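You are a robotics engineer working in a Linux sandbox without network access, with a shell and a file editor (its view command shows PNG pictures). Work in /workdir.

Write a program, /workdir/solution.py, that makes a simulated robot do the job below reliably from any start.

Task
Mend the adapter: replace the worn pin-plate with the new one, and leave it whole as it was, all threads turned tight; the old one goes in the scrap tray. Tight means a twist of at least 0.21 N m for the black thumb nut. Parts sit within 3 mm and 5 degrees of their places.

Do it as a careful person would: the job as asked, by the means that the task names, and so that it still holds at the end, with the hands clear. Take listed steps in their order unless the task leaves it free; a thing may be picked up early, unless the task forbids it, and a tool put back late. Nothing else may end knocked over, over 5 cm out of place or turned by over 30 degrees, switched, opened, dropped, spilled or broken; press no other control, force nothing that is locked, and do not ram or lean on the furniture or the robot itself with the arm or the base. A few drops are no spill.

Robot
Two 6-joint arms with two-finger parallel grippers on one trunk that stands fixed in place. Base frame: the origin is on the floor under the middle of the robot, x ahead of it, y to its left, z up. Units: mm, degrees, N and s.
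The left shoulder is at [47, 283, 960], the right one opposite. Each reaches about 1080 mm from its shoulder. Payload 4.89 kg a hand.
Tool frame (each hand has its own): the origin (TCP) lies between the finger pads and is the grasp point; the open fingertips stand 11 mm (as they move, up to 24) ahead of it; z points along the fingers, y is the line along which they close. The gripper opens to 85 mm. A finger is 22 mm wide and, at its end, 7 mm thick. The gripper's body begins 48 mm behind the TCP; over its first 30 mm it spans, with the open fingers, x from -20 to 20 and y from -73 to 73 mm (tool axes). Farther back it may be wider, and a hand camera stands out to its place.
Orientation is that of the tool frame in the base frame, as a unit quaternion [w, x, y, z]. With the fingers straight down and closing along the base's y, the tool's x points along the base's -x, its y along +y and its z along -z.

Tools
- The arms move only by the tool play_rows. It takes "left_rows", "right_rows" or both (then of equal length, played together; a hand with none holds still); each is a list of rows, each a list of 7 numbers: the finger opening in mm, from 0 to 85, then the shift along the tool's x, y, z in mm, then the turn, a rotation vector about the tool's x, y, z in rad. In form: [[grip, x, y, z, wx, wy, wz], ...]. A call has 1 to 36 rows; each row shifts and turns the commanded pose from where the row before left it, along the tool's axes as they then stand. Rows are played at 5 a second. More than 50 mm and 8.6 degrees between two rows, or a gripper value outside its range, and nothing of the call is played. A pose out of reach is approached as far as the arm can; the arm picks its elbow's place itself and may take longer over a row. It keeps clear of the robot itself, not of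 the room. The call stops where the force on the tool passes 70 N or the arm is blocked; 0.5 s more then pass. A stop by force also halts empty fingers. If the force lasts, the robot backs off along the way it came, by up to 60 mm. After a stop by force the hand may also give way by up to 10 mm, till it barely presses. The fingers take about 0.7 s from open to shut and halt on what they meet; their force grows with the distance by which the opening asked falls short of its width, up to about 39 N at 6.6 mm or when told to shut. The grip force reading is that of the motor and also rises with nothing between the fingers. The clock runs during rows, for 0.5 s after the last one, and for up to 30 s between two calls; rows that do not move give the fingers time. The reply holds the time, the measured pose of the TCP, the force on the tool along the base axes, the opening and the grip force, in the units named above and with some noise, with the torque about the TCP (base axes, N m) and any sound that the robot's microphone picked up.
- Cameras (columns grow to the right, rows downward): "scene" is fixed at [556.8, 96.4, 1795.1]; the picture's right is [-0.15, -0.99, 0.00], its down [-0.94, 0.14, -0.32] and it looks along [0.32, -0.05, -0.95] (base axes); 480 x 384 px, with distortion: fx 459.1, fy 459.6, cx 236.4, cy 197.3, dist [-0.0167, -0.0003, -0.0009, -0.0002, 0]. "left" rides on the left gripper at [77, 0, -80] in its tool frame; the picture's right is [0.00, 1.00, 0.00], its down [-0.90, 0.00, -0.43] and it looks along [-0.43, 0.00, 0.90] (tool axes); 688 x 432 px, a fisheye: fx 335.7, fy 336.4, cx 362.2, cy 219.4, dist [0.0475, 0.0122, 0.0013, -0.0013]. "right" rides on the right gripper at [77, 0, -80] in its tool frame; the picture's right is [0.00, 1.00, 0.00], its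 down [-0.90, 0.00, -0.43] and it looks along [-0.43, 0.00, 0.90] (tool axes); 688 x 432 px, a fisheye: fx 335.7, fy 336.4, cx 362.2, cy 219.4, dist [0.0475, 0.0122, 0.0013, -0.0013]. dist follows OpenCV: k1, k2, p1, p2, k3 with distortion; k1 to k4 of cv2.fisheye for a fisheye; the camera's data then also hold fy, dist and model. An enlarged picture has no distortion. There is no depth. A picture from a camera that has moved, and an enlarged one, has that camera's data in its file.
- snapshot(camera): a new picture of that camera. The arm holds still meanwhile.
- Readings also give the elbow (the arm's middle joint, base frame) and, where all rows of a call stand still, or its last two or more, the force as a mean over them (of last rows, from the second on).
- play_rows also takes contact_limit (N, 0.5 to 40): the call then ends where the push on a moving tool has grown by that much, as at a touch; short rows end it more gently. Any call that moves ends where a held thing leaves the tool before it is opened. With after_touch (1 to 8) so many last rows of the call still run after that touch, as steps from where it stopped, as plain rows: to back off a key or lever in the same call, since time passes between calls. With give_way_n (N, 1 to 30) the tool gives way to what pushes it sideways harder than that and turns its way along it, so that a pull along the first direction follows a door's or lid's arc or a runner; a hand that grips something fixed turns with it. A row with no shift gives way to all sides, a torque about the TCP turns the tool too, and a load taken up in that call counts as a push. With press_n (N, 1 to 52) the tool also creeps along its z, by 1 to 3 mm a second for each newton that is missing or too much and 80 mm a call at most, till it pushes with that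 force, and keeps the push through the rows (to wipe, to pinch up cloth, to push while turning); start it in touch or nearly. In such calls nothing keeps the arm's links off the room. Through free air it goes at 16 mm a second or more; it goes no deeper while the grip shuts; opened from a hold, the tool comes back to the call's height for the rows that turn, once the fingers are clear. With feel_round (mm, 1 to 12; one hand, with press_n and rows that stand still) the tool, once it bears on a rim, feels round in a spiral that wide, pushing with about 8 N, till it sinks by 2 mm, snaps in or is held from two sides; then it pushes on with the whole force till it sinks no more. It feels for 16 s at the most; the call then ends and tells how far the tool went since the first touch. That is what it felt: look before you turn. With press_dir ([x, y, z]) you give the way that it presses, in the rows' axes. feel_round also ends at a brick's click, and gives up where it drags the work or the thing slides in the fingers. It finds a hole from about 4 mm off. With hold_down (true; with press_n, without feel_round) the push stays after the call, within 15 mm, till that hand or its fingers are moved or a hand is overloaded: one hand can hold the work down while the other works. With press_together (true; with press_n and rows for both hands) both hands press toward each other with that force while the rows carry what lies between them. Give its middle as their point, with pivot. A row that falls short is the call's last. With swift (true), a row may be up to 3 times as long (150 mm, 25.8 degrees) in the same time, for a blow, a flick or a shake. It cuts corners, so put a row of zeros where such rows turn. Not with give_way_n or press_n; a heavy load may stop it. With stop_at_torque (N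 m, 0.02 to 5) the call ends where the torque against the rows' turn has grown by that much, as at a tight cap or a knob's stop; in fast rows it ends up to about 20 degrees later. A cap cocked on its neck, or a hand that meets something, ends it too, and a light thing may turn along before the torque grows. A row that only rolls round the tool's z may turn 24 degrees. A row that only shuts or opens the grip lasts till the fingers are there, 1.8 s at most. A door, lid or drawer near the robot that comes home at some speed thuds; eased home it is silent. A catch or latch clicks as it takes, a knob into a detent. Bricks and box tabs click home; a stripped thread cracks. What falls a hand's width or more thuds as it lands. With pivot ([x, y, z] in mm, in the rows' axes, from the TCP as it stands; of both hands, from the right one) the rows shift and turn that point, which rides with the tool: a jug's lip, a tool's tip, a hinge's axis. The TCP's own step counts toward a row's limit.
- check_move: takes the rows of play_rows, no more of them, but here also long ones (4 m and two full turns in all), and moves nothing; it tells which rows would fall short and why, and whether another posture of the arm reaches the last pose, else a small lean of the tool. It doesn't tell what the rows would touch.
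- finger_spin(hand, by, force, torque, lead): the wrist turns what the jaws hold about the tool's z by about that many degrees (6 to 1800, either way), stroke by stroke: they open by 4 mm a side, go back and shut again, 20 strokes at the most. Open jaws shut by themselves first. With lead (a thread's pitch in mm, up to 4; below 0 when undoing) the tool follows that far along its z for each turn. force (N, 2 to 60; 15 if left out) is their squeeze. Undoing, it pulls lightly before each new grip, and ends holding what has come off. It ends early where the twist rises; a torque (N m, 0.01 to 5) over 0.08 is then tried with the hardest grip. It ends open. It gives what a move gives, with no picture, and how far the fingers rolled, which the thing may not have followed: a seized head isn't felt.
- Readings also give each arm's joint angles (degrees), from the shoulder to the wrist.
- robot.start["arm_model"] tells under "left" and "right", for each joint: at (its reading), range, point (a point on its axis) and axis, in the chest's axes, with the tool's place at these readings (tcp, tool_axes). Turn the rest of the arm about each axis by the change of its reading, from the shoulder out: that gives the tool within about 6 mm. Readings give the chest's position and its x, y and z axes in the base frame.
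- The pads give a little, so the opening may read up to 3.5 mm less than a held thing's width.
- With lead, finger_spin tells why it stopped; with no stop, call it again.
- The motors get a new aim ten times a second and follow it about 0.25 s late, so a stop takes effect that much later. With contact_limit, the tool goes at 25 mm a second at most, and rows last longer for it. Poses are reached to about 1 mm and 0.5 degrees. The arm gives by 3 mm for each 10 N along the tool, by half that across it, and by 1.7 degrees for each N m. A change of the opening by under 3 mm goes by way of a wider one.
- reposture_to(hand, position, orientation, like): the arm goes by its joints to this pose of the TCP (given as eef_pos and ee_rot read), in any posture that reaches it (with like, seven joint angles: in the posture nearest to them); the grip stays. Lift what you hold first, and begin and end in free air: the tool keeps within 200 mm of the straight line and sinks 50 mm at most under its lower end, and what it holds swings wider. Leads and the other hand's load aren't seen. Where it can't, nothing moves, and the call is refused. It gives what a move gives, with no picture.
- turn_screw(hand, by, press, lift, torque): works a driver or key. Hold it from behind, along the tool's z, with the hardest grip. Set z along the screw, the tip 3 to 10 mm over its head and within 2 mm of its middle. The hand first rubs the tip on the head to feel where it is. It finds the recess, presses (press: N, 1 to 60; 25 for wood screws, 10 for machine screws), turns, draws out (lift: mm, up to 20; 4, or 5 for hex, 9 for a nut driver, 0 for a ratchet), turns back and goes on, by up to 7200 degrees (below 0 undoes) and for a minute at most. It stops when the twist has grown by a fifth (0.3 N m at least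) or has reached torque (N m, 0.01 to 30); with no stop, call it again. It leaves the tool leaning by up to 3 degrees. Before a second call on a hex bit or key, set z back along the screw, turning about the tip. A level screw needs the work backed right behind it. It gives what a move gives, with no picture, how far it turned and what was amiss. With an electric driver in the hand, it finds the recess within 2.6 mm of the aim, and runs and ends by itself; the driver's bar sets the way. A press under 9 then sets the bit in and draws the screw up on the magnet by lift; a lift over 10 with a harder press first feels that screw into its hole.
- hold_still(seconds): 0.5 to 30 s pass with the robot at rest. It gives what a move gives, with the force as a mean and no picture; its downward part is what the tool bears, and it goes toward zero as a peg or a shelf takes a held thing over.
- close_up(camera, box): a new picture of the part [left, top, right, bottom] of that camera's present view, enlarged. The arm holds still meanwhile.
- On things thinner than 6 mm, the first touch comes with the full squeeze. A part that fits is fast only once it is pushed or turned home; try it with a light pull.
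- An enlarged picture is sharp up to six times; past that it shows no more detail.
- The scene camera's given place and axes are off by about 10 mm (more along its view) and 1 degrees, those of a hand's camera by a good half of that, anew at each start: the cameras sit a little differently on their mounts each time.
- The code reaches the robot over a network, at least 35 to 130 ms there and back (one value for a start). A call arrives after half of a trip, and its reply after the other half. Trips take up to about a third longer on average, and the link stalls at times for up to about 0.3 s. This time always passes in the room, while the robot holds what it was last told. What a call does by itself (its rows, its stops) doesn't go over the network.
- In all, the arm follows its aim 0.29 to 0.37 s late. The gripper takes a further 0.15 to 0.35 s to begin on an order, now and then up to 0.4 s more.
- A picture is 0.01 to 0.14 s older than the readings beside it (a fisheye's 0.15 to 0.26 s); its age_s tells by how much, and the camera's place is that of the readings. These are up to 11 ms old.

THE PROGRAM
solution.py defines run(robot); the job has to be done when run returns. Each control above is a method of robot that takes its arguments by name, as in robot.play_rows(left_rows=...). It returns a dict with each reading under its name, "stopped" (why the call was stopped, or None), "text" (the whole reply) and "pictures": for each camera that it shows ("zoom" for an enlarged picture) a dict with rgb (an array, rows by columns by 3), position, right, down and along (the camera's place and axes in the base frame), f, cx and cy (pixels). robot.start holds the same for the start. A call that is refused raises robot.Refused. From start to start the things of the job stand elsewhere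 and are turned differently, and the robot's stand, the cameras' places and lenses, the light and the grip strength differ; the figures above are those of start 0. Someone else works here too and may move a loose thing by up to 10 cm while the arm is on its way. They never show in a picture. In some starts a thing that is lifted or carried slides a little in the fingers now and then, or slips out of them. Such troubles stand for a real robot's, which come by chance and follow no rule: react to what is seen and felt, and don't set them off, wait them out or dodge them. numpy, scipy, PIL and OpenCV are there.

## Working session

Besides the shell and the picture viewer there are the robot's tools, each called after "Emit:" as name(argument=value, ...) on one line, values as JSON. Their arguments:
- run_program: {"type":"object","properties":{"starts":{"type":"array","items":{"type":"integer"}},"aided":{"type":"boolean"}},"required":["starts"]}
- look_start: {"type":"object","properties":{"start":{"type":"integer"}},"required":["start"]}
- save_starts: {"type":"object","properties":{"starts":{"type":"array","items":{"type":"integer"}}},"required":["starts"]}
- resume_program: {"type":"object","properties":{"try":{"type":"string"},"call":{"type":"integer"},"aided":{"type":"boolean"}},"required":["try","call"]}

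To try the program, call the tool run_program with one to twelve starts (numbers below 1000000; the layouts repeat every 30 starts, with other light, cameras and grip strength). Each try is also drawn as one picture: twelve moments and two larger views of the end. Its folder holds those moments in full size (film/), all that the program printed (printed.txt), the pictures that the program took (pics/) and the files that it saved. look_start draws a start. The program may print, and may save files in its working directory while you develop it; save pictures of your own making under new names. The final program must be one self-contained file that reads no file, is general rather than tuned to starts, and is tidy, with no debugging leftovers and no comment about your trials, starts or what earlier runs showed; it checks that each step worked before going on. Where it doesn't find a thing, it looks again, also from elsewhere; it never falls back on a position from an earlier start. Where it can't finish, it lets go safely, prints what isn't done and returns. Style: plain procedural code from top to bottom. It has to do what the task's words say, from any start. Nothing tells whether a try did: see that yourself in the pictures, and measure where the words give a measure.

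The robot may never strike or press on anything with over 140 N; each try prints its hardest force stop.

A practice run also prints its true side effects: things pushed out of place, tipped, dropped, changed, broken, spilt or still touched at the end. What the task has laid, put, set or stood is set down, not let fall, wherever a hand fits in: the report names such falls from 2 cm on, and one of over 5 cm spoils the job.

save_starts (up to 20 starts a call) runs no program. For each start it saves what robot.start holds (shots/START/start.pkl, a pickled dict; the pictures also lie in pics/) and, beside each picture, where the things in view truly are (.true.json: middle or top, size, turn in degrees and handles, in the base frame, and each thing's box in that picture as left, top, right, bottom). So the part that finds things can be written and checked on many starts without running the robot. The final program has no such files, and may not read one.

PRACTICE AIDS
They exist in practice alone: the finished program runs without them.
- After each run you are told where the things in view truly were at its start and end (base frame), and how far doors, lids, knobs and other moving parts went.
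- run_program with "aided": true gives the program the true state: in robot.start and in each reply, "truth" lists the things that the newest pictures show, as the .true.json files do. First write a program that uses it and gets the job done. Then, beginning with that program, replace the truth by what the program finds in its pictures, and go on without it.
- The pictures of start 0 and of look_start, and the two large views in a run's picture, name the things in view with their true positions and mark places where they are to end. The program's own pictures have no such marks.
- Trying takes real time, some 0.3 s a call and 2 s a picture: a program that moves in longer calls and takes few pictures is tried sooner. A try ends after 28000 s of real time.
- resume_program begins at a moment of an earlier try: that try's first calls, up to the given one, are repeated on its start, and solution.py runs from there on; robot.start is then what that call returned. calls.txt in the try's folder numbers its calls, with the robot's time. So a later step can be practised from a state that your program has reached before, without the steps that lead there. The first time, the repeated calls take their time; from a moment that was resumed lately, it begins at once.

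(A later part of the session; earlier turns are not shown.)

```bash
cd /workdir && cat src/e_handle.py
```

```text
# ---------------------------------------------------------------- choosing grips

def stands_free(name, held, width, up):
    """Whether the hand, at this pose on a thing, stays above what the thing stands on."""
    hand = apply(held, corners_of(hand_solids(width)))
    return (hand @ up).min() > (corners_of(solids_of(name)) @ up).min() + 1.3


def way_up(name, held, width):
    """The thing's direction that is up when it is set down with this grip: upright, else on end."""
    along = unit(np.cross(held[:3, 1], UP)) if name in NUTS else np.array([1.0, 0.0, 0.0])
    slant = THINGS[name].get('slant', 0) * UP
    return next((up for up in (UP, unit(slant + along), unit(slant - along))
                 if stands_free(name, held, width, up) and held[:3, 2] @ up < -0.4), None)


def grips_on(name, at):
    """All tool poses on a thing that come from above, each with its width and its drawback."""
    holds = THINGS[name]['holds']
    if name in NUTS:
        level = np.degrees(np.arctan2(at[2, 1], at[2, 0] + 1e-3))
        holds = [(holds[0][0] @ pose(turn=(0, 0, level + yaw)), holds[0][1])
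                 for yaw in range(0, 180, 30)]
    for (box, size), swing, yaw in product(holds, range(0, 360, 15), (0, 180)):
        length, width, height = size
        turned = pose(turn=(0, swing, 0)) @ pose(turn=(0, 0, yaw))
        if lean_of(at @ box @ turned) > 62:
            continue
        face = np.array(list(product(np.linspace(-10, 10, 6) * (length > 0), [0],
                                     np.linspace(-0.45, 0.45, 10) * height)))
        for aside, depth in product((0, 4, -4, 8, -8), (7, 4, 3, 2, 0)):
            on_box = turned @ pose((aside, 0, depth - fingertip(width)))
            x, _, z = apply(inv(on_box), face).T
            missed = np.mean((np.abs(x) > 11) | (z > fingertip(width)))
            for shift in (0, 20, -20, 40, -40, 58, -58):
                if abs(shift) <= length / 2 and missed < 0.72:
                    yield (box @ pose((shift, 0, 0)) @ on_box, width,
                           200 * missed + abs(shift) + abs(aside) - depth)


def ranked_grips(name, at):
    """The grips after which a thing at this pose can be set down; first square over its middle."""
    choices = []
    for held, width, drawback in grips_on(name, at):
        up = way_up(name, held, width) if stands_free(name, held, width, at[2, :3]) else None
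        if up is not None:
            leans = lean_of(at @ held) ** 2 + norm(turn_between(-up, held[:3, 2])) ** 2
            wrist = abs(yaw_of(at @ held) % 360 - 170)
            choices.append((drawback + leans / 12 + 900 * (1 - up[2]) + wrist / 20, held, width))
    return [choice[1:] for choice in sorted(choices, key=lambda choice: choice[0])]


def clear_height(hand, name, tool):
    """How far over this pose at a thing the hand is well clear of all other things."""
    solids, near, height = hand_solids(world['grip'][hand]), obstacles(name), HOVER
    while depths_in(solids, raised(tool, height - 5), near).max() > -5:
        height += 10
    return height


def push_free(hand, name):
    """With the sides of the shut fingers, push a loose thing away from what hems it in."""
    points, near = points_of(name, world['at'][name]), obstacles(name)
    foot = np.r_[points[:, :2].mean(0), points[:, 2].min()]
    near = KDTree(near[near[:, 2] > foot[2] + 5])
    if is_mounted(name) or near.query(points)[0].min() > 60:
        return
    ways = [pose(turn=(yaw_of(world['at'][name]) + yaw) * UP)[:3, 0] for yaw in range(0, 360, 90)]
    ways.sort(key=lambda way: -near.query(points + 40 * way)[0].mean())
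    for way, lean, yaw in product(ways, (0, 30, -30), (0, 180)):
        along = (points - foot) @ way
        column, row = (((foot + way * (along.max() + 70))[:2] - MAP[0, 0]) / CELL).astype(int)
        tip = foot + way * (along.min() - 16) + (3 + abs(lean) / 10) * UP
        start = downward(tip, heading_of(way) + yaw, lean * way) @ pose(-fingertip(0) * UP)
        stroke = [pose(length * way) @ start for length in (0, 22, 44, 66)]
        if (world['bare'][row:row + 4, column:column + 4].any()
                and all(has_room(hand, name, tool, -FINGER_PLAY) for tool in stroke)):
            world['grip'][hand] = 0
            travel(hand, raised(start, clear_height(hand, name, start)))
            if not move(hand, start, 3, contact_limit=4):
                move(hand, stroke[-1], 2, contact_limit=12)
            move(hand, raised(tool_of(hand), HOVER), 10)
            return


def start_over(hand, name, why):
    """Give up this attempt at a thing: make room round it, and have it searched for anew."""
    push_free(hand, name)
    lose(name)
    return Trouble(why)


def best_grip(hand, name):
    """The tool's pose on a thing, and the width there, that is best as room and reach allow."""
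    at = world['at'][name]
    for held, width in ranked_grips(name, at):
        if (has_room(hand, name, at @ held, width)
                and reaches(hand, raised(at @ held, HOVER if is_mounted(name) else 50))):
            return held, width
    raise start_over(hand, name, f'the fingers cannot get at the {name}')


# ---------------------------------------------------------------- taking and placing

def close_on(hand, name):
    set_grip(hand, 0)
    if not grips(hand):
        release(hand)
        lose(name)
        raise Trouble(f'the fingers have missed the {name}')


def release(hand):
    """Open the fingers and draw them up."""
    world['held'].pop(hand, None)
    set_grip(hand, world['width'][hand] + FINGER_PLAY)
    move(hand, raised(tool_of(hand), HOVER), 10)


def reach_round(hand, name):
    """Bring the open fingers down on both sides of a thing."""
    held = None

    def over_it():
        nonlocal held
        held, world['width'][hand] = best_grip(hand, name)
        world['grip'][hand] = world['width'][hand] + FINGER_PLAY
        tool, entry = world['at'][name] @ held, THINGS[name]['entry'] * is_mounted(name)
        return raised(tool, max(entry, clear_height(hand, name, tool)))

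    hover(hand, [carrier_of(name)] * is_mounted(name) + [name], over_it)
    grip = world['at'][name] @ held
    align(hand, raised(grip, clear_height(hand, name, grip) - 5), 1.2)
    if move(hand, grip, 3, contact_limit=4) and not agree(tool_of(hand), grip, 2.5, 3):
        release(hand)
        raise start_over(hand, name, f'the fingers have met something over the {name}')
    align(hand, grip, 0.6)


def lift_off(hand, name, rise):
    """Draw the held thing gently up; if it sticks, put it back."""
    start = tool_of(hand)[2, 3]
    if lower(hand, -max(rise, 8), 4, 8) or pull_on(hand) > 8:
        lower(hand, tool_of(hand)[2, 3] - start, 2, 12)
        release(hand)
        raise start_over(hand, name, f'the {name} has stuck')


def rise_off_posts(name):
    return THINGS[name]['entry'] + 3 - height_over(name, seat_of(name))


def take(hand, name):
    """Grip a thing and lift it, clear of the adapter; a nut on its thread is turned off first."""
    reach_round(hand, name)
    depths = depths_in(solids_of(name), world['at'][name], points_of('base', world['at']['base']))
    on_adapter = is_mounted(name) or depths.max() > -3
    if is_mounted(name) and name in NUTS:
        unscrew(hand, name)
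    else:
        close_on(hand, name)
    world['held'][hand] = name
    lift_off(hand, name, rise_off_posts(name) * on_adapter)


def hold_of(hand):
    """The tool's pose on the thing that it holds."""
    return inv(world['at'][world['held'][hand]]) @ tool_of(hand)


def is_held_square(hand):
    """Whether the fingers hold the thing deep enough, from above and near its middle."""
    name, held = world['held'][hand], hold_of(hand)
    tip = apply(inv(THINGS[name]['holds'][0][0]) @ held, (0, 0, fingertip(world['width'][hand])))
    return lean_of(held) < 8 and tip[2] < 2.5 and norm(tip[:2]) < (1.8 if name in NUTS else 25)


def set_down(hand, place):
    """Lower the held thing onto a place till it bears, and let go."""
    name = world['held'][hand]
    move(hand, raised(place, height_over(name, place)) @ hold_of(hand), 10)
    if not lower(hand, height_over(name, place) - 9, 4):
        lower(hand, 20, 1)
    height = height_over(name, place)
    if height > 15:
        world['bare'][norm(MAP - place[:2, 3], axis=2) < 75] = False
        raise Trouble(f'the {name} has met something on its way down')
    release(hand)
    world['at'].update(with_riders(name, place))
    if abs(height) > 3:
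        lose(name)


def parking_place(hand, hands):
    """Where the held thing can be set down and taken again: its cell, turn and margin, or None."""
    name, held, width = world['held'][hand], hold_of(hand), world['width'][hand]
    near = world['at']['base'][:2, 3] + ((-150, -150) if name == 'worn pin-plate' else (-30, 180))
    up = way_up(name, held @ pose((0, 0, -3)), width)
    stood = pose(turn=turn_between(UP if up is None else up, UP)) @ pose(-middle_of(name))
    stood = raised(stood, -points_of(name, stood)[:, 2].min())
    closing = (stood @ held)[:3, 1]
    for margin, heading in product((50, 42, 35, 25), (0, 180, 90, 45, 135)):
        turned = pose(turn=(0, 0, heading - heading_of(closing))) @ stood
        free = free_cells(name, turned, hands, margin + 30 * (tilt_of(stood) > 45))
        later = [grip for grip in ranked_grips(name, turned)[:10] if way_up(name, *grip) is UP]
        for cell in np.argwhere(free)[np.argsort(norm(MAP[free] - near, axis=1))][:6000:100]:
            place = pose((*MAP[tuple(cell)], world['bench'] + 2)) @ turned
            if has_room(hand, name, place @ held, width) and any(
                    has_room(hand, name, place @ grip, wide) for grip, wide in later):
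                return tuple(cell), turned, margin
    return None


def park(hand, name, hands=()):
    """Set the held thing down on bare bench near the adapter, within reach of these hands too."""
    hands = (hand, *hands)
    for lookout in lookouts(hand):
        room = parking_place(hand, hands)
        if room is None:
            travel(hand, lookout)
            wide_view(hand)
            continue
        cell, turned, margin = room
        place = pose((*MAP[cell], world['bench'])) @ turned
        travel(hand, raised(place, 40) @ hold_of(hand))
        measure_held(hand)
        wide_view(hand)
        if free_cells(name, turned, hands, margin - 20)[cell]:
            set_down(hand, place)
            return
    raise Trouble(f'there is no room on the bench for the {name}')


def pass_on(hand, name):
    """Lay the held thing where the other hand can take it."""
    park(hand, name, [HELPER])


def is_passed_on(name):
    return lies_flat(name) and stretch(HELPER, world['at'][name][:2, 3]) < 5


def scrap(hand, name):
    """Lay the held thing on the floor of the scrap tray."""
    def place():
        return pointed_like(world['at'][name], raised(world['at']['scrap tray'], TRAY_FLOOR))

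    if lean_of(hold_of(hand)) > 8 or abs(hold_of(hand)[0, 3]) > 45:
        park(hand, name)
        return
    hover(hand, ['scrap tray'], lambda: raised(place(), 42) @ hold_of(hand))
    measure_held(hand)
    set_down(hand, place())
    move(hand, raised(tool_of(hand), 80))
    if name in world['at'] and not confirm(hand, name):
        lose(name)


def is_scrapped(name):
    x, y, z = apply(inv(world['at']['scrap tray']), points_of(name, world['at'][name])).T
    return np.abs(x).max() < 99 and np.abs(y).max() < 59 and z.min() < TRAY_FLOOR + 3


def over_seat(name, height):
    """The pose of a part this far over its seat; a nut keeps the yaw that it has."""
    seat = raised(seat_of(name), height)
    return pose(seat[:3, 3], (0, 0, yaw_of(world['at'][name]))) if name in NUTS else seat


def slide_on(hand, name, bearing):
    """Lower the held part over the posts till it bears less than this high over its seat.

    Where it catches on a tip or a shoulder, the hand feels round for the way on.
    """
    height = THINGS[name]['entry']
    for _ in range(5):
        if not measure_held(hand) or not is_held_square(hand):
            break
        align(hand, over_seat(name, height + 2.5) @ hold_of(hand))
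        lower(hand, height - bearing + 9, 1)
        if height_over(name, seat_of(name)) > bearing:
            feel_down(hand)
            measure_held(hand)
        height = height_over(name, seat_of(name))
        if height < bearing:
            return True
    return False


def fit(hand, name):
    """Put the held part in its place on the adapter, or else lay it aside for a new grip."""
    if is_held_square(hand):
        hover(hand, [carrier_of(name)],
              lambda: over_seat(name, THINGS[name]['entry'] + CLEAR) @ hold_of(hand))
        if name in NUTS:
            roll(hand, -WRIST - wrist_of(hand))
        if slide_on(hand, name, THREAD + 2 if name in NUTS else 3):
            if name in NUTS:
                screw_down(hand, name)
            release(hand)
            world['at'].update(with_riders(name, over_seat(name, 0)))
            if not confirm(hand, name) or not is_seated(name):
                lose(name)
            return
        print(f'The {name} has not gone on; it is gripped anew.')
        lift_off(hand, name, rise_off_posts(name))
    park(hand, name)


def is_fitted(name):
    return is_seated(name) and (name not in NUTS or name in world['tight'])


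# ---------------------------------------------------------------- the nuts

def new_stroke(hand, name, wrist, height):
    """Let go of a nut that is this far up its thread, roll the wrist to there and grip anew."""
    width = world['width'][hand]
    world['at'][name] = raised(seat_of(name), height)
    set_grip(hand, width + FINGER_PLAY)
    roll(hand, wrist - wrist_of(hand))
    middle = apply(world['at'][name], (0, 0, 3.5 + fingertip(width)))
    move(hand, downward(middle, yaw_of(tool_of(hand))))
    close_on(hand, name)


def on_thread(hand):
    """Whether the gripped nut resists a light pull; if it doesn't, it is lifted a little."""
    free = tool_of(hand)[2, 3] + 4
    for _ in range(10):
        if tool_of(hand)[2, 3] > free:
            return False
        move(hand, raised(tool_of(hand), 1.5))
        if pull_on(hand) > 3.5:
            break
    move(hand, raised(tool_of(hand), -1.5))
    return True


def unscrew(hand, name):
    """Turn a nut off its thread, stroke by stroke, and keep it in the fingers."""
    height = np.clip(height_over(name, seat_of(name)), 0, THREAD)
    world['tight'].discard(name)
    for _ in range(14):
        new_stroke(hand, name, WRIST, height)
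        if roll(hand, -2 * WRIST, PITCH, stop_at_torque=0.8):
            break
        height = min(height + PITCH * 2 * WRIST / 360, THREAD)
        if height == THREAD and not on_thread(hand):
            depth = 3.5 + fingertip(world['width'][hand])
            world['at'][name] = tool_of(hand) @ pose((0, 0, depth), (180, 0, 0))
            return
    release(hand)
    raise Trouble(f'the {name} does not come off')


def screw_down(hand, name):
    """Start the held nut on its thread, run it down and turn it tight.

    The adapter stands loose and may slide as the nut is started, so it is located anew then.
    """
    height, middle = THREAD, inv(hold_of(hand))[:3, 3]
    for stroke in range(14):
        start = wrist_of(hand)
        lead, about = (2 * PITCH, middle) if stroke == 0 else (PITCH, (0, 0, 0))
        stopped = roll(hand, WRIST - start, lead, about, stop_at_torque=0.12)
        height = max(height - PITCH * (wrist_of(hand) - start) / 360, 0)
        if stroke == 0:
            if not on_thread(hand):
                raise Trouble(f'the {name} has not caught its thread')
            del world['held'][hand]
            confirm(hand, 'base')
        if stopped and height < 2.5 and tighten(hand, name):
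            world['tight'].add(name)
            return
        new_stroke(hand, name, -WRIST, height)
    release(hand)
    raise Trouble(f'the {name} does not get tight')


def tighten(hand, name):
    """Turn a nut that has come down on, in small steps. Returns whether it is tight."""
    if wrist_of(hand) > WRIST - 90:
        new_stroke(hand, name, 0, 0)
    twists = [0.0] * 3
    while len(twists) < 21 and np.mean(twists[-4:]) < TWIST_AIM:
        roll(hand, 5, PITCH)
        twists.append(world['read'][hand + '_moment'][2])
    print(f'The {name} takes {np.mean(twists[-4:]):.2f} N m.')
    return np.mean(twists[-4:]) > TWIST_ENOUGH
```

```bash
cd /workdir && cat src/c_motion.py src/f_job.py
```

```text
# ---------------------------------------------------------------- moving

def call(control, **arguments):
    """Use one of the robot's controls and keep the readings that it gives."""
    try:
        reply = getattr(world['robot'], control)(**arguments)
    except world['robot'].Refused as refusal:
        raise Trouble(f'{control} was refused: {refusal}') from None
    world['read'].update(reply)
    return reply


def tool_of(hand):
    turn = Rotation.from_quat(np.roll(world['read'][hand + '_ee_rot'], -1))
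    return pose(world['read'][hand + '_eef_pos'], turn.as_rotvec(degrees=True))


def downward(position, yaw, lean=(0, 0, 0)):
    """The tool's pose with the fingers down and its x turned to yaw, then leant over."""
    return pose(position, lean) @ pose(turn=(0, 0, yaw)) @ pose(turn=(180, 0, 0))


def lean_of(tool):
    return 180 - tilt_of(tool)


def shoulder_of(hand):
    return np.add(world['read']['arm_model'][hand]['point'][0], world['read']['chest position'])


def stretch(hand, places):
    """How far these places on the bench lie beyond the hand's easy reach."""
    return norm(places - shoulder_of(hand)[:2], axis=-1) - REACH


def arm_heading(hand, tool):
    """The direction in which the arm stretches out for this tool pose."""
    arm = world['read']['arm_model'][hand]
    aside = np.subtract(arm['tcp'], arm['point'][0]) @ arm['axis'][1]
    x, y, _ = apply(tool, (0, 0, -HAND_LENGTH)) - shoulder_of(hand)
    return np.degrees(np.arctan2(y, x) - np.arcsin(aside / np.hypot(x, y)))


def coordinates(hand, tool):
    """The position, yaw and lean of a tool pose. The yaw jumps only where the wrist can't go."""
    lean, outward = turn_between(-UP, tool[:3, 2]), arm_heading(hand, tool)
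    return np.r_[tool[:3, 3], outward + (yaw_of(pose(turn=-lean) @ tool) - outward) % 360, lean]


def line(hand, start, end, step=40):
    """The poses on the straight way from start (left out) to end, a row apart."""
    first, last = coordinates(hand, start), coordinates(hand, end)
    way = last - first
    count = int(max(norm(way[:3]) / step, (abs(way[3]) + norm(way[4:])) / 8)) + 1
    return [downward(c[:3], c[3], c[4:]) for c in np.linspace(first, last, count + 1)[1:]]


def route(hand, end):
    """The poses on a way to end that rises, passes over what stands near it, and comes down."""
    start, name = tool_of(hand), world['held'].get(hand)
    points, step = obstacles(name), 15 if name else 30
    load = corners_of(hand_solids(world['read'][hand + '_width']))
    if name:
        load = np.r_[load, points_of(name, inv(start) @ world['at'][name])]
    way = [start] + line(hand, start, end, 30)
    floors = [points[norm(points[:, :2] - tool[:2, 3], axis=1) < 115 + 4 * lean_of(tool), 2]
              .max(initial=world['bench'] + 30) + CLEAR for tool in way]
    heights = np.array([floor - (load @ tool[2, :3]).min() for floor, tool in zip(floors, way)])
    heights = np.minimum(np.maximum.accumulate(heights), np.maximum.accumulate(heights[::-1])[::-1])
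    way = [raised(tool, max(0, height - tool[2, 3])) for height, tool in zip(heights, way)]
    across = [tool for a, b in zip(way, way[1:]) for tool in line(hand, a, b, step)]
    return (line(hand, start, way[0], step) + [way[0]] + across + [way[-1]]
            + line(hand, way[-1], end, step))


def rows_for(hand, poses):
    steps = [inv(a) @ b for a, b in zip([tool_of(hand)] + poses, poses)]
    return [np.r_[world['grip'][hand], step[:3, 3], np.radians(turn_of(step))].round(6).tolist()
            for step in steps]


def has_room(hand, name, tool, width):
    """Whether the arm can take this pose at a thing, with the wrist and the open hand clear.

    A leaning hand needs reach to spare, as it travels higher. It is not let lean out over the
    back of the bench, where unknown things stand.
    """
    across = pose(turn=(0, 0, arm_heading(hand, tool)))[:3, 1]
    wrist, inward = apply(tool, (0, 0, -HAND_LENGTH)), unit(np.cross(across, tool[:3, 2]))
    joints = wrist + WRIST_LINK * np.array([inward, inward + across, inward - across, (0, 0, 0)])
    return (norm(joints[0] + 3 * lean_of(tool) * UP - shoulder_of(hand)) < ARM_LENGTH
            and norm(turn_between(inward, tool[:3, 0])) < WRIST
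            and wrist[0] < max(tool[0, 3], world['at']['base'][0, 3]) + 30
            and depths_round(name, joints).max() < -62
            and overlap(name, hand_solids(width + FINGER_PLAY), tool) < -0.5)


def reaches(hand, end):
    """Whether the arm can go to this pose."""
    poses = line(hand, tool_of(hand), end)[::-5][::-1]
    return 'fall short' not in call('check_move', **{hand + '_rows': rows_for(hand, poses)})['text']


def pull_on(hand):
    """How hard the hand is drawn downward."""
    return -world['read'][hand + '_ft_force'][2]


def grips(hand):
    """Whether the fingers stand as far apart as the thing that they went for is wide."""
    return -4 < world['read'][hand + '_width'] - world['width'][hand] < 2.5


def lose(name):
    """Note that a thing and its riders have to be searched for, from where they last were."""
    for thing in with_riders(name, np.eye(4)):
        world['lost'][thing] = world['at'].pop(thing)


def follow(hand, poses, **limits):
    """Move through these poses and come to rest. Returns whether one of the limits stopped it."""
    start, rows = tool_of(hand), rows_for(hand, poses + [poses[-1]] * 2)
    for first in range(0, len(rows), 36):
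        stopped = call('play_rows', **{hand + '_rows': rows[first:first + 36]}, **limits)['stopped']
        if stopped:
            break
    if hand in world['held']:
        name = world['held'][hand]
        world['at'].update(with_riders(name, tool_of(hand) @ inv(start) @ world['at'][name]))
        if not grips(hand):
            lose(world['held'].pop(hand))
            set_grip(hand, world['width'][hand] + FINGER_PLAY)
            raise Trouble(f'the {name} has slipped out of the fingers')
    if stopped and not limits:
        raise DeadEnd(f'the {hand} arm stopped: {stopped}')
    return bool(stopped)


def move(hand, end, step=40, **limits):
    return follow(hand, line(hand, tool_of(hand), end, step), **limits)


def travel(hand, end):
    follow(hand, route(hand, end))
    if not agree(tool_of(hand), end, 15, 10):
        raise Trouble(f'the {hand} arm has fallen short')


def set_grip(hand, opening):
    world['grip'][hand] = opening
    follow(hand, [tool_of(hand)])


def align(hand, goal, within=0.45):
    """Nudge the tool till its readings agree with the goal; the joints have some play."""
    for _ in range(7):
        miss = inv(tool_of(hand)) @ goal
        if max(norm(miss[:3, 3] * [1, 1, 0.3]), norm(turn_of(miss) * [0.5, 0.5, 1])) < within:
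            break
        move(hand, goal, 10)
        if norm(world['read'][hand + '_ft_force'][:2]) > 3:
            break


def lower(hand, depth, step, force=3):
    """Go straight down by this depth, or till a touch. Returns whether there was one."""
    return move(hand, raised(tool_of(hand), -depth), step, contact_limit=force)


def feel_down(hand):
    """Push lightly down and feel round in a small spiral, till what is held sinks no more."""
    tool = tool_of(hand)
    follow(hand, [tool], press_n=4, feel_round=2.5, press_dir=(-tool[2, :3]).tolist())


def roll(hand, angle, pitch=0.0, about=(0, 0, 0), **limits):
    """Turn round a line along the tool's z, following a thread of that pitch."""
    axis = tool_of(hand) @ pose(about)
    turns = np.linspace(0, angle, int(abs(angle) / 23.9) + 2)[1:]
    return follow(hand, [axis @ pose((0, 0, pitch * turn / 360), (0, 0, turn)) @ inv(pose(about))
                         for turn in turns], **limits)


def wrist_of(hand):
    """How far the wrist is rolled from its middle, in the sense that tightens."""
    arm = world['read']['arm_model'][hand]
    sense = np.sign(np.dot(arm['axis'][-1], arm['tool_axes'][2]))
    return sense * world['read'][hand + '_joint angles'][-1]
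# ---------------------------------------------------------------- the job

def begin(robot):
    world.update(robot=robot, read=dict(robot.start), lens=robot.start['pictures'], gain={},
                 mount={}, grip={WORKER: 85, HELPER: 85}, width={}, held={}, at={}, lost={},
                 tight=set(), bench=BENCH_GUESS, bare=np.zeros(MAP.shape[:2], bool))
    for hand in (WORKER, HELPER):
        camera = np.eye(4)
        camera[:3] = np.transpose([world['lens'][hand][key]
                                   for key in ('right', 'down', 'along', 'position')])
        mount = inv(tool_of(hand)) @ camera
        world['mount'][hand] = pose(mount[:3, 3], turn_of(mount))


def rest(hand):
    travel(hand, downward(RESTS[hand], 180))


def survey():
    """Find the adapter and the new pin-plate, and see where the bench is bare."""
    rest(HELPER)
    calibrate(WORKER, AS_FOUND)
    travel(WORKER, lookouts(WORKER)[1])
    spot(wide_view(WORKER), 'scrap tray')
    find(WORKER, 'new pin-plate')


def bring(hand, name, put, is_done):
    """Take a thing and put it in the given way; after a mishap, go on from where things are.

    A board that has come off its pins is laid aside first.
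    """
    for _ in range(14):
        try:
            for thing in list(world['lost']):
                search(hand, thing)
            if hand not in world['held']:
                if not is_seated('board') and not lies_flat('board'):
                    take(hand, 'board')
                elif is_done(name):
                    return
                else:
                    take(hand, name)
            if world['held'][hand] == name:
                put(hand, name)
            else:
                park(hand, 'board')
        except DeadEnd:
            raise
        except Trouble as trouble:
            print(f'Trying again: {trouble}.')
    raise Trouble(f'the {name} could not be put in place')


def inspect():
    """Look the adapter over: every part has to be on its seat."""
    look_at_adapter()
    for name in MENDED[1:]:
        if not is_fitted(name):
            raise Trouble(f'the {name} is not in its place')
    rest(WORKER)


def clear_away():
    """Have the other hand take the worn plate to the scrap tray."""
    calibrate(HELPER, ['worn pin-plate'])
    find(HELPER, 'scrap tray')
    bring(HELPER, 'worn pin-plate', scrap, is_scrapped)
    rest(HELPER)


def give_up(hand):
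    """Set down whatever the hand holds, let go and withdraw."""
    with suppress(Trouble):
        if hand in world['held']:
            park(hand, world['held'][hand])
    with suppress(Trouble):
        if hand in world['held']:
            lower(hand, tool_of(hand)[2, 3] - world['bench'], 3)
        if world['grip'][hand] == 0:
            release(hand)
        rest(hand)


def run(robot):
    steps = [('find the adapter and the new pin-plate', survey)]
    steps += [(f'take off the {name}', bring, WORKER, name, park, lies_flat)
              for name in NUTS + ('bridge', 'guide plate', 'worn pin-plate')]
    steps += [(f'fit the {name}', bring, WORKER, name, fit, is_fitted) for name in MENDED[1:]]
    steps += [('pass the worn pin-plate to the other hand',
               bring, WORKER, 'worn pin-plate', pass_on, is_passed_on),
              ('check the adapter', inspect),
              ('put the worn pin-plate in the scrap tray', clear_away)]
    begin(robot)
    for index, (_, step, *arguments) in enumerate(steps):
        try:
            step(*arguments)
        except Trouble as trouble:
            give_up(WORKER)
            give_up(HELPER)
            print(f'Stopped: {trouble}. Not done:', '; '.join(left[0] for left in steps[index:]))
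            return
    print('The adapter is mended and tight, and the worn pin-plate is in the scrap tray.')
```

```bash
cd /workdir && cat src/d_find.py
```

```text
# ---------------------------------------------------------------- finding things

def view_from(hand, picture):
    return dict(picture, hand=hand, tool=tool_of(hand),
                fingers=finger_solids(world['read'][hand + '_width']),
                smooth=cv2.GaussianBlur(picture['rgb'].astype(np.float32) / 120, (0, 0), 0.9))


def close_view(hand, name):
    """An enlarged picture of the place where a thing is thought to be."""
    lens = dict(world['lens'][hand], hand=hand, tool=tool_of(hand))
    size = np.array(lens['rgb'].shape[1::-1])
    pixels = np.clip(project(lens, points_of(name, world['at'][name])), 0, size)
    half = size.min() / 2
    middle = np.clip((pixels.min(0) + pixels.max(0)) / 2, half, size - half)
    box = np.r_[middle - half, middle + half].round().astype(int).tolist()
    return view_from(hand, call('close_up', camera=hand, box=box)['pictures']['zoom'])


def wide_view(hand):
    """A whole picture from the hand. It also renews the map of where the bench is bare."""
    view = view_from(hand, call('snapshot', camera=hand)['pictures'][hand])
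    if hand not in world['gain']:
        above_fingers = view['smooth'][:len(view['smooth']) * 2 // 3]
        world['gain'][hand] = np.float32(BENCH_COLOUR) / np.median(above_fingers, axis=(0, 1))
    shades, seen = flatten(view, world['bench'], world['at'])
    seen = cv2.erode(np.uint8(seen), np.ones((7, 7))) > 0
    world['bare'][seen] = coloured(shades, ['bench'])[seen]
    return view


def shades_of(hand, picture):
    """Hue, saturation and brightness of a picture from this hand."""
    shades = cv2.cvtColor(picture * world['gain'][hand], cv2.COLOR_RGB2HSV)
    shades[..., 0] = (shades[..., 0] + 60) % 360 - 60
    return shades


def flatten(view, height, scene):
    """The picture laid out on the map at this height, and where it shows nothing of the scene."""
    eye = camera_of(view)[:3, 3]
    rays = np.dstack([MAP, np.full(MAP.shape[:2], height)]).reshape(-1, 3) - eye
    points = eye + rays * (eye[2] - world['bench']) / (eye[2] - height)
    pixels = project(view, points).reshape(MAP.shape).astype(np.float32)
    seen = unit(rays)[:, 2] < -0.4
    seen[seen] = in_sight(view, points[seen], scene)
    flat = cv2.remap(view['smooth'], pixels, None, cv2.INTER_LINEAR)
    return shades_of(view['hand'], flat), seen.reshape(MAP.shape[:2])


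def coloured(shades, colours):
    return np.any([cv2.inRange(shades, *np.float32(COLOURS[colour])) for colour in colours], axis=0)


def gaps_round(name, turned):
    """For the cells round a thing's middle, how far each lies from the thing, turned so."""
    outline = (points_of(name, turned @ pose(-middle_of(name)))[:, :2] / CELL).round()
    half = int(np.abs(outline).max() + 55 / CELL)
    outside = np.ones((2 * half + 1, 2 * half + 1), np.uint8)
    cv2.fillConvexPoly(outside, cv2.convexHull(outline.astype(np.int32) + half), 0)
    return cv2.distanceTransform(outside, cv2.DIST_L2, 5) * CELL


def sightings(view, name):
    """Rough poses at which the picture has a patch of the thing's colour and shape, best first."""
    middle = middle_of(name)
    height = world['bench'] + middle[2]
    shades, seen = flatten(view, height, others_than(name))
    patches = np.float32(coloured(shades, THINGS[name]['colours']) & seen)
    ground = np.float32(np.where(seen, coloured(shades, ['bench']), 0.5)) - patches
    turns = [pose(turn=(0, 0, yaw)) for yaw in range(0, 180, 180 if name in NUTS else 5)]
    scores = []
    for turned in turns:
        gaps = gaps_round(name, turned)
        inner, ring = np.float32(gaps == 0), np.float32((gaps > 4) & (gaps < 15 + middle[2]))
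        scores.append(cv2.filter2D(patches, -1, inner / inner.sum()) ** 2
                      * (1 + cv2.filter2D(ground, -1, ring / ring.sum())))
    scores, found = np.array(scores), []
    while scores.max() > 0.2 and len(found) < 10:
        turn, row, column = np.unravel_index(scores.argmax(), scores.shape)
        found.append(pose((*MAP[row, column], height)) @ turns[turn] @ pose(-middle))
        scores[:, norm(MAP - MAP[row, column], axis=2) < 30 + 2 * middle[2]] = 0
    return found


def adopt(views, guesses, shift, angle, least):
    """Note the best of the guesses, slid and turned to fit the views. Returns whether it fits."""
    quality, fit = best_fit(views, guesses, (shift, shift, 0, 0, 0, angle))
    if quality > least:
        world['at'].update(fit)
    return quality > least


def spot(view, name):
    """Look in a whole picture for a thing that stands on the bench. Returns whether it is there."""
    places = sightings(view, name)
    if name in world['at']:
        before = world['at'][name]
        places = [pointed_like(before, at) for at in places if norm((at - before)[:2, 3]) < MOVED]
    return adopt([view], [with_riders(name, at) for at in places[:4]], 15, 8, SURE_FIT)


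def confirm(hand, name):
    """Measure a thing that should lie where it was last seen. Returns whether it does."""
    either_way = name not in NUTS + ('base', 'bridge', 'scrap tray') and not is_mounted(name)
    guesses = [with_riders(name, world['at'][name] @ pose(turn=(0, 0, yaw)))
               for yaw in ((0, 180) if either_way else (0,))]
    return adopt([close_view(hand, name)], guesses, 8, 5, GOOD_FIT)


def measure_held(hand):
    """See how the held thing sits in the fingers, where it may slide. Returns whether it shows."""
    name, view = world['held'][hand], close_view(hand, world['held'][hand])
    at = world['at'][name]
    freedom = (6, 1, 1, 0, 0, 0) if name in NUTS else (6, 1, 3, 0.3, 3, 1.5)
    quality, fit = best_fit([view], [with_riders(name, at)], freedom)
    if quality < GOOD_FIT + 0.15 * (name not in NUTS):
        pads = tool_of(hand) @ pose((0, 0, fingertip(world['width'][hand]) - 5))
        guesses = [with_riders(name, pads @ pose((slide, 0, sag), (0, swing, 0)) @ inv(pads) @ at)
                   for slide, sag, swing in product((0, 8, -8), (0, 5), (0, 10, -10, 25, -25))]
        quality, fit = best_fit([view], guesses, (6, 1, 3, 0.3, 8, freedom[5]))
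    if quality > GOOD_FIT:
        world['at'].update(fit)
    return quality > GOOD_FIT


def lookouts(hand):
    return [downward((x, y, world['bench'] + 290), 180) for x, y in LOOKOUTS[hand]]


def find(hand, name):
    """Locate a thing: where it was last seen, else anywhere in sight, else from elsewhere."""
    known = name in world['at']
    if known and confirm(hand, name):
        return
    if hand in world['held']:
        measure_held(hand)
    if not known or lies_flat(name):
        for lookout in [tool_of(hand)] * known + lookouts(hand):
            travel(hand, lookout)
            if spot(wide_view(hand), name):
                return
    if known and 'holds' in THINGS[name]:
        lose(name)
    raise Trouble(f'the {name} is not to be seen')


def is_still_there(hand, name):
    """Locate a thing anew. Returns whether it is as near to the hand as it was thought to be."""
    before = inv(tool_of(hand)) @ world['at'][name]
    find(hand, name)
    return agree(before, inv(tool_of(hand)) @ world['at'][name], 8, 15)


def hover(hand, names, place):
    """Go to the tool pose that place() gives, till a look at these things bears it out."""
    for _ in range(5):
        travel(hand, place())
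        if all(is_still_there(hand, name) for name in names):
            return
    raise Trouble(f'the hand does not get over the {names[-1]}')


def look_at_adapter():
    hover(WORKER, ['base'], lambda: downward(apply(world['at']['base'], (0, 0, 190)), 180))


def calibrate(hand, names):
    """Find these things, stacked as one, and measure the camera's mount on views all round them."""
    def stack(at):
        return {name: at @ pose(np.subtract(THINGS[name]['seat'], THINGS[first]['seat']))
                for name in names}

    first, given, play = names[0], world['mount'][hand], (6, 6, 6, 1, 1, 1)
    for lookout in lookouts(hand) * 2:
        travel(hand, lookout)
        view = wide_view(hand)
        guesses = [stack(at) for at in sightings(view, first) if stretch(hand, at[:2, 3]) < 60]
        quality, fit = best_fit([view], guesses, (15, 15, 6, 0, 0, 8))
        if quality < SURE_FIT:
            continue
        at = raised(fit[first], world['bench'] - fit[first][2, 3])
        world['at'].update(stack(at))
        wide, close = [view], []
        for yaw, lean in ((90, 0), (180, 0), (180, 30), (270, 0)):
            middle = np.mean([place[:3, 3] for place in stack(at).values()], axis=0)
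            travel(hand, downward(middle, yaw) @ pose(turn=(0, -lean, 0)) @ pose((0, 0, -124)))
            wide.append(view_from(hand, call('snapshot', camera=hand)['pictures'][hand]))
            at = fit_edges(wide, stack(at), (20, 20, 0, 0, 0, 5), (40, 24, 16, 8, 4), play)[first]
            world['at'].update(stack(at))
            close.append(close_view(hand, first))
        fit = max(stack(at), stack(at @ pose(turn=180 * UP)), key=lambda way: support(close, way))
        fit = fit_edges(close, fit, (20, 20, 3 * (hand == WORKER), 0, 0, 10), (6, 4, 3, 2), play)
        if min(support([view], fit) for view in close) > GOOD_FIT:
            world['at'].update(fit)
            world['bench'] = fit[first][2, 3]
            return
        world['mount'][hand] = given
    raise Trouble(f'the {first} is not to be seen')


def free_cells(name, turned, hands, margin):
    """Where the thing, turned so, has this much bare bench round it and these hands reach it."""
    taken = cv2.morphologyEx(np.float32(~world['bare']), cv2.MORPH_OPEN, np.ones((3, 3)))
    for other, at in others_than(name).items():
        cells = ((points_of(other, at)[:, :2] - MAP[0, 0]) / CELL).round().astype(np.int32)
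        cv2.fillConvexPoly(taken, cv2.convexHull(cells), 1)
    free = cv2.filter2D(taken, -1, np.float32(gaps_round(name, turned) < margin)) < 5
    free &= np.abs(MAP[..., 1] - world['at']['base'][1, 3]) < WORK_ROOM
    for hand in hands:
        free &= stretch(hand, MAP) < 0
    return free


# ---------------------------------------------------------------- finding what has fallen

def silhouette(view, solids, at):
    """The pixels that solids at this pose cover."""
    mask = np.zeros(view['rgb'].shape[:2], np.uint8)
    for solid in solids:
        outline = project(view, apply(at, points_on([solid]))).round().astype(np.int32)
        cv2.fillConvexPoly(mask, cv2.convexHull(outline), 1)
    return mask


def signs_of(view, name):
    """How much each pixel speaks for the thing, from -1 to 1.

    Its colour tells little where a known thing has that too, or in a patch that runs out of
    the picture. Another colour tells little where the thing may be hidden.
    """
    shades = shades_of(view['hand'], view['smooth'])
    own = coloured(shades, THINGS[name]['colours'])
    patches = cv2.connectedComponents(np.uint8(own), connectivity=4)[1]
    shared = np.isin(patches, np.append(patches[[0, -1]], patches[:, [0, -1]]))
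    screened = fingers = silhouette(view, view['fingers'], view['tool']) > 0
    for other, at in sorted(world['at'].items(), key=lambda pair: pair[1][2, 3]):
        covered, dark = (cv2.dilate(silhouette(view, solids, at), None, iterations=2) > 0
                         for solids in (solids_of(other), THINGS[other].get('dark', [])))
        shared[covered] = coloured(shades, THINGS[other]['colours'][:1])[covered]
        shared |= (dark | fingers) & coloured(shades, DARK)
        screened = screened | covered
    signs = np.float32(np.where(own, 1 - 0.95 * shared, 0.4 * screened - 0.6))
    return cv2.GaussianBlur(signs, (0, 0), 1.0)


def colour_evidence(views, name, at):
    """The sum of the signs in the pixels that a thing at this pose would cover."""
    masks = [silhouette(view, THINGS[name]['body'], at) for view in views]
    return sum(cv2.mean(view['signs'], mask)[0] * cv2.countNonZero(mask)
               for view, mask in zip(views, masks))


def edge_evidence(views, name, at):
    """For each point of the outline of a thing at this pose, how well it lies on an edge."""
    matches = match_edges(views, [name], {**world['at'], name: at}, 2)
    return np.hstack([0] + [found * np.exp(-norm(project(view, points) - edges, axis=1) ** 2)
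                            for view, points, _, edges, found in matches])


def likely_pose(views, name, place, lie, tumbled):
    """The pose near a place at which a thing, rolled by this angle, best matches the colours."""
    def placed(values):
        return (pose(values[:3], values[5] * UP) @ pose(turn=(0, values[4] * tumbled, 0))
                @ pose(turn=(lie + values[3] * tumbled, 0, 0)) @ pose(-middle_of(name)))

    def loss(values):
        return -colour_evidence(views, name, placed(values))

    random = np.random.default_rng(lie)
    middles = random.uniform((-150, -150, 0), (150, 150, POST_TOP + 20), (100000, 3))
    middles += (*place, world['bench'])
    signs = sum(map_coordinates(view['signs'], project(view, middles).T[::-1], order=0)
                for view in views)
    middles = middles[np.argsort(-random.normal(signs, 0.3))[:150]]
    best = min(np.c_[middles, random.uniform(-1, 1, middles.shape) * (30, 40, 180)], key=loss)
    for step in (15, 5):
        options = {'initial_simplex': np.r_[[best], best + step * np.eye(6)], 'maxfev': 150}
        best = minimize(loss, best, method='Nelder-Mead', options=options).x
    return placed(best)


def refined(views, name, at, tilt):
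    """The pose near this one that fits the edges, if it may tilt by about this much."""
    return fit_edges(views, {name: at}, (10, 10, 10, tilt, tilt, 10), (10, 6, 4, 3, 2))[name]


def possible_poses(views, name, place):
    """Poses that fit the views: on the thing's posts, or near a place, on any side or tumbled."""
    for height in np.arange(0, THINGS[name]['entry'] + 2, 7):
        yield refined(views, name, seat_of(name) @ pose(height * UP), 5 * (height > 0))
    for lie, tumbled in product((0, 90, 180, 270), (False, True)):
        rough = likely_pose(views, name, place, lie, tumbled)
        drop = points_of(name, rough)[:, 2].min() - world['bench']
        for yaw, height in product((0, 180), (0,) if tumbled else (0, -drop)):
            yield refined(views, name, raised(rough, height) @ pose(turn=yaw * UP), 10 * tumbled)


def levelled(name, at):
    """The pose with the thing exactly on one of its sides, if it is nearly so.

    A plate's outline is the same from both sides; it is taken to lie right way up.
    """
    if 'plate' in name and tilt_of(at) > 100:
        at = at @ pose(2 * middle_of(name), (180, 0, 0))
    nearest = max(np.r_[at[:3, :3].T, -at[:3, :3].T], key=lambda axis: axis[2])
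    middle = apply(at, middle_of(name))
    level = pose(middle, turn_between(nearest, UP)) @ pose(-middle) @ at
    return level if np.abs(points_of(name, level) - points_of(name, at)).max() < 2.5 else at


def unrest(name, at):
    """How far a thing at this pose would sink in, float, or hang over the points that bear it."""
    points, near = points_of(name, at), obstacles(name)
    sunk = depths_round(name, points)
    depths = np.r_[sunk, depths_in(solids_of(name), at, near)]
    bearing = np.float32(np.r_[points, near][depths > min(depths.max(), 0) - 3, :2])
    overhang = -cv2.pointPolygonTest(cv2.convexHull(bearing), apply(at, middle_of(name))[:2], True)
    return max(sunk.max(), -depths.max(), min(overhang, 15))


def recognise(views, name, place):
    """The pose in which the views show a thing near a place, or None."""
    def merit(at):
        return (max(colour_evidence(views, name, at), 0) * sum(edge_evidence(views, name, at) - 0.4)
                * np.interp(unrest(name, at), (1.5, 5.5, 60), (1, 0.7, 0.2)))

    views = [{**view, 'signs': signs_of(view, name), 'all edges': 'plate' in name}
             for view in views]
    at = max(possible_poses(views, name, place), key=merit)
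    pivot = pose(THINGS[name]['holds'][-1][0][2, 3] * UP)
    nudges = [pose(*nudge) for nudge in np.random.default_rng(0).normal(0, 5, (60, 2, 3))]
    for change in nudges + [pose(turn=turn) for turn in 180 * np.eye(3)]:
        at = max(at, refined(views, name, at @ pivot @ change @ inv(pivot), 10), key=merit)
    if (colour_evidence(views, name, at) < 400 or edge_evidence(views, name, at).mean() < 0.5
            or unrest(name, at) > 20):
        return None
    return levelled(name, at)


def views_round(hand, place):
    """Pictures of a place from several sides."""
    views, base = [], world['at']['base'][:2, 3]
    middle = np.clip(place, base - (WORK_ROOM, WORK_ROOM - 100), base + (40, WORK_ROOM - 100))
    world['grip'][hand] = 85
    for offset in ((-30, 0), (-40, 120), (-140, 0), (-40, -120)):
        tool = downward((*(middle + offset), world['bench'] + 170), 180)
        if reaches(hand, tool):
            travel(hand, tool)
            views.append(wide_view(hand))
    return views


def review(views):
    """Locate the known things on the bench anew, as far as they show; they may have shifted.

    One that is missing is sought only when nothing is lost, as a lost thing may cover it.
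    """
    for name in list(filter(lies_flat, world['at'])):
        at = world['at'][name]
        if not adopt(views, [with_riders(name, at)], 8, 5, SURE_FIT + 0.1) and not world['lost']:
            for view in views:
                if all(in_sight(view, points_of(name, at), others_than(name))) and spot(view, name):
                    break


def note_found(views, name, at):
    """Note where a lost thing is. A board on its pins also shows how the plate under it lies."""
    before, carrier = world['lost'].pop(name), carrier_of(name)
    world['at'][name] = pointed_like(before, at) if name == 'bridge' else at
    if name == 'board':
        under = refined(views, carrier, at @ inv(seat_of(name)) @ world['at'][carrier], 5)
        if edge_evidence(views, carrier, under).mean() > 0.6:
            world['at'][carrier] = levelled(carrier, under)
    if is_seated(name):
        world['at'][name] = seat_of(name)


def search(hand, name):
    """Find a lost thing: under where it was last, else wherever something looks like it."""
    def places():
        yield world['lost'][name][:2, 3]
        for lookout in lookouts(hand):
            travel(hand, lookout)
            for at in sightings(wide_view(hand), name)[:4]:
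                if np.all(np.abs(at - world['at']['base'])[:2, 3] < (250, WORK_ROOM + 80)):
                    yield at[:2, 3]

    for place in places():
        views = views_round(hand, place)
        if len(views) < 2:
            continue
        review(views)
        at = recognise(views, name, place)
        if at is not None:
            note_found(views, name, at)
            review(views)
            return
    raise DeadEnd(f'the {name} is nowhere to be seen')
```

```bash
cd /workdir && cat src/b_vision.py; ls dev runs | head -120; cat dev/build.py
```

```text
# ---------------------------------------------------------------- fitting things to pictures

def camera_of(view):
    return view['tool'] @ world['mount'][view['hand']]


def project(view, points, camera=None):
    """The pixels at which the view shows these points."""
    camera = camera_of(view) if camera is None else camera
    local = (points - camera[:3, 3]) @ camera[:3, :3]
    if view.get('model') == 'fisheye':
        aside = np.maximum(norm(local[:, :2], axis=1), 1e-9)
        angle = np.minimum(np.arctan2(aside, local[:, 2]), 1.4)
        scale = angle * np.polyval(np.r_[view['dist'][::-1], 1], angle ** 2) / aside
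    else:
        scale = 1 / np.maximum(local[:, 2], 1.0)
    focal = np.array([view['f'], view.get('fy', view['f'])])
    return local[:, :2] * scale[:, None] * focal + [view['cx'], view['cy']]


def in_sight(view, points, scene):
    """Which points lie in the picture, hidden neither by the fingers nor by a solid thing."""
    eye = camera_of(view)[:3, 3]
    pixels = project(view, points)
    seen = np.all((pixels > 4) & (pixels < np.array(view['rgb'].shape[1::-1]) - 5), axis=1)
    screens = [(view['tool'], view['fingers'], 1.0)]
    screens += [(at, matter_of(name), -0.7) for name, at in scene.items()]
    for at, solids, grown in screens:
        local = apply(inv(at), np.r_[points, [eye]])
        for solid in solids:
            seen &= ~shaded(local[:-1], local[-1], solid, grown)
    return seen


def contour(view, name, scene):
    """The visible points of a thing's outline and rims, with their normals in the picture.

    If the view asks for it, the edges between two visible faces count as well.
    """
    at, rims = scene[name], THINGS[name]['rims']
    eye = apply(inv(at), camera_of(view)[:3, 3])
    points, ways = [rims[:, 0]], [rims[:, 1]]
    for solid in solids_of(name):
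        point, way, one, two = solid['edges'].transpose(1, 0, 2)
        sight = eye - point
        faces = np.sum([np.sum(one * sight, 1) > 0, np.sum(two * sight, 1) > 0], 0)
        shown = faces > 0 if view.get('all edges') else faces == 1
        out = unit(np.cross(way, sight))
        out *= np.sign(np.sum(out * (one + two), 1))[:, None]
        inset = (one + two) / (1 + np.sum(one * two, 1))[:, None]
        points.append((point + solid['bevel'] * (out - inset))[shown])
        ways.append(way[shown])
    points, ways = np.vstack(points), np.vstack(ways)
    seen = in_sight(view, apply(at, points), scene)
    points, ahead = apply(at, points[seen]), apply(at, points[seen] + 0.1 * ways[seen])
    along = unit(project(view, ahead) - project(view, points))
    return points, along[:, ::-1] * [1, -1]


def nearest_edges(view, pixels, normals, reach):
    """How far along each normal the picture has an edge, and whether it has one at all."""
    steps = np.arange(-reach - 1.5, reach + 1.6, 0.5)
    profile = 0
    for aside in (-2, 0, 2):
        start = pixels + aside * normals[:, ::-1] * [1, -1]
        grid = (start[:, None] + steps[:, None] * normals[:, None]).astype(np.float32)
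        profile += cv2.remap(view['smooth'], grid, None, cv2.INTER_CUBIC,
                             borderMode=cv2.BORDER_REPLICATE) / 3
    slope = norm(profile[:, 2:] - profile[:, :-2], axis=2)
    before, here, after = slope[:, :-2], slope[:, 1:-1], slope[:, 2:]
    steps = steps[2:-2]
    peaks = (here >= before) & (here > after) & (here > 0.02)
    merit = peaks * here * np.exp(-(steps / reach) ** 2)
    rows, best = np.arange(len(pixels)), merit.argmax(1)
    before, here, after = before[rows, best], here[rows, best], after[rows, best]
    fine = 0.25 * (after - before) / np.maximum(2 * here - before - after, 1e-9)
    return steps[best] + np.clip(fine, -0.25, 0.25), peaks[rows, best]


def match_edges(views, names, scene, reach):
    """For each view: the outline points, their normals, the edges found and which were found."""
    matches = []
    for view in views:
        points, normals = map(np.vstack, zip(*[contour(view, name, scene) for name in names]))
        if len(points):
            pixels = project(view, points)
            offsets, found = nearest_edges(view, pixels, normals, reach)
            matches.append((view, points, normals, pixels + offsets[:, None] * normals, found))
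    return matches


def support(views, guess):
    """The share of the guessed outline that lies on edges, in the direction where it is least."""
    expected, confirmed = np.eye(2) * 2, np.zeros((2, 2))
    for _, _, normals, _, found in match_edges(views, list(guess), {**world['at'], **guess}, 2):
        expected += normals.T @ normals
        confirmed += normals[found].T @ normals[found]
    return np.linalg.eigvals(inv(expected) @ confirmed).real.min()


def fit_edges(views, guess, freedom, reaches, mount_freedom=(0,) * 6):
    """Move the guessed things, as one, till their outline lies on the pictures' edges.

    freedom says how far the first thing may be off, along and about the axes of the room or,
    if it is held, of the tool. With mount_freedom the camera's place on its hand is corrected
    as well. Edges are sought within each of the reaches in turn. Returns the new poses.
    """
    hand, first = views[0]['hand'], next(iter(guess))
    axes = turn_of(views[0]['tool']) * (world['held'].get(hand) == first)
    pivot, mount = pose(apply(guess[first], middle_of(first)), axes), world['mount'][hand]
    spread = np.r_[freedom, mount_freedom].astype(float)
    basis = np.diag(spread)[spread > 0]
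    amounts = np.zeros(len(basis))

    def changes(values):
        change = values @ basis
        return (pivot @ pose(change[:3], change[3:6]) @ inv(pivot),
                mount @ pose(change[6:9], change[9:]))

    def misses(values, matches, undo):
        shift, camera = changes(values)
        return np.concatenate([
            np.sum((project(view, apply(shift @ undo, points), view['tool'] @ camera) - edges)
                   * normals, 1)[found] for view, points, normals, edges, found in matches])

    fitted = guess
    for reach in reaches:
        undo = inv(changes(amounts)[0])
        matches = match_edges(views, list(guess), {**world['at'], **fitted}, reach)
        if not matches:
            break
        miss = misses(amounts, matches, undo)
        slopes = np.array([(misses(amounts + nudge, matches, undo) - miss) / 1e-4
                           for nudge in np.eye(len(basis)) * 1e-4])
        step = np.zeros(len(basis))
        for tolerance in np.geomspace(reach, reach / 5, 8):
            weighted = slopes / (1 + ((miss + step @ slopes) / tolerance) ** 2) ** 2 / 8
            step = -np.linalg.solve(weighted @ slopes.T + np.eye(len(basis)),
                                    weighted @ miss + amounts)
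        amounts += step
        shift, world['mount'][hand] = changes(amounts)
        fitted = {name: shift @ at for name, at in guess.items()}
    return fitted


def best_fit(views, guesses, freedom):
    """The support and the poses of whichever guess can be brought to fit the pictures best."""
    fits = [fit_edges(views, guess, freedom, reaches)
            for guess in guesses for reaches in ((6, 3, 2), (28, 20, 12, 6, 3, 2))]
    return max(((support(views, fit), fit) for fit in fits), key=lambda pair: pair[0],
               default=(0, {}))


dev:
b_base.txt
b_crease.txt
b_stab.txt
base.py
base2.py
bench.py
bench.sh
build.py
cand0.pkl
cand1.pkl
collect.py
cols.py
ed.py
extra1.py
extra2.py
final_v4.py
final_v5.py
final_v6.py
hook.py
label.py
labels.pkl
lg.sh
lp.py
m1.png
m2.png
m3.png
meas.py
meas2.py
mont.py
more.pkl
mount0.pkl
mounts.pkl
mp.py
nuts.py
o.png
o1.png
o2.png
off.py
rc.py
rc2.py
real.py
rec.py
rough0.pkl
rough1.pkl
rp.py
sl.py
summ.py
t1.py
t10.py
t11.py
t12.py
t13.py
t14.py
t2.py
t3.py
t4.py
t5.py
t6.py
t7.py
t8.py
t9.py
u1.py
u2.py
u3.py
u4.py
u5.py
u6.py
u7.py
v1.py
v2.py
v3.py
v4.py
v5.py
x34
xa.py
xs.py

runs:
003_start0
004_start0
005_start0
006_start0
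007_start0
008_start16
008_start18
009_start2
009_start3
009_start4
009_start9
010_start10
010_start14
010_start17
010_start25
011_start16
011_start18
011_start3
011_start4
012_start1
012_start11
012_start16
012_start18
012_start20
012_start3
012_start4
012_start5
013_start1
014_start5
015_start12
015_start13
015_start15
015_start19
015_start21
015_start22
015_start23
015_start6
015_start7
015_start8
016_start12
016_start15
"""build.py [final] | [until N] | [rundir-prefix step [until]]"""
import os,sys,glob,base64,zlib,re
src=''.join(open(f).read().rstrip()+'\n\n\n' for f in sorted(glob.glob('src/*.py'))).rstrip()+'\n'
a=sys.argv[1:]
if a[:1]!=['final']:
    st,fr,un=[],0,99
    if a[:1]==['until']: un=int(a[1])
    elif a:
        fr=int(a[1]); un=int(a[2]) if len(a)>2 else 99
        for d in sorted(sum([glob.glob(x) for x in a[0].split(',')],[])):
            if not os.path.exists(f'{d}/state{fr:02d}.pkl'): continue
            calls=[int(l.split()[0]) for l in open(d+'/log.txt') if f'STEP {fr} ' in l][0]; print(d,'resume at call',calls)
            st.append((calls,base64.b64encode(zlib.compress(open(f'{d}/state{fr:02d}.pkl','rb').read())).decode()))
    if os.environ.get('EXTRA'): src+='\n'+open(os.environ['EXTRA']).read()
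    src+=f'\n_STATE={st!r}\n_FROM={fr}\n_UNTIL={un}\n_DROPS={os.environ.get("DROPS","{}")}\n'+open('dev/hook.py').read()
open('solution.py','w').write(src); compile(src,'solution.py','exec')
print(len(src.split('\n')),'lines',len(src),'bytes')
```

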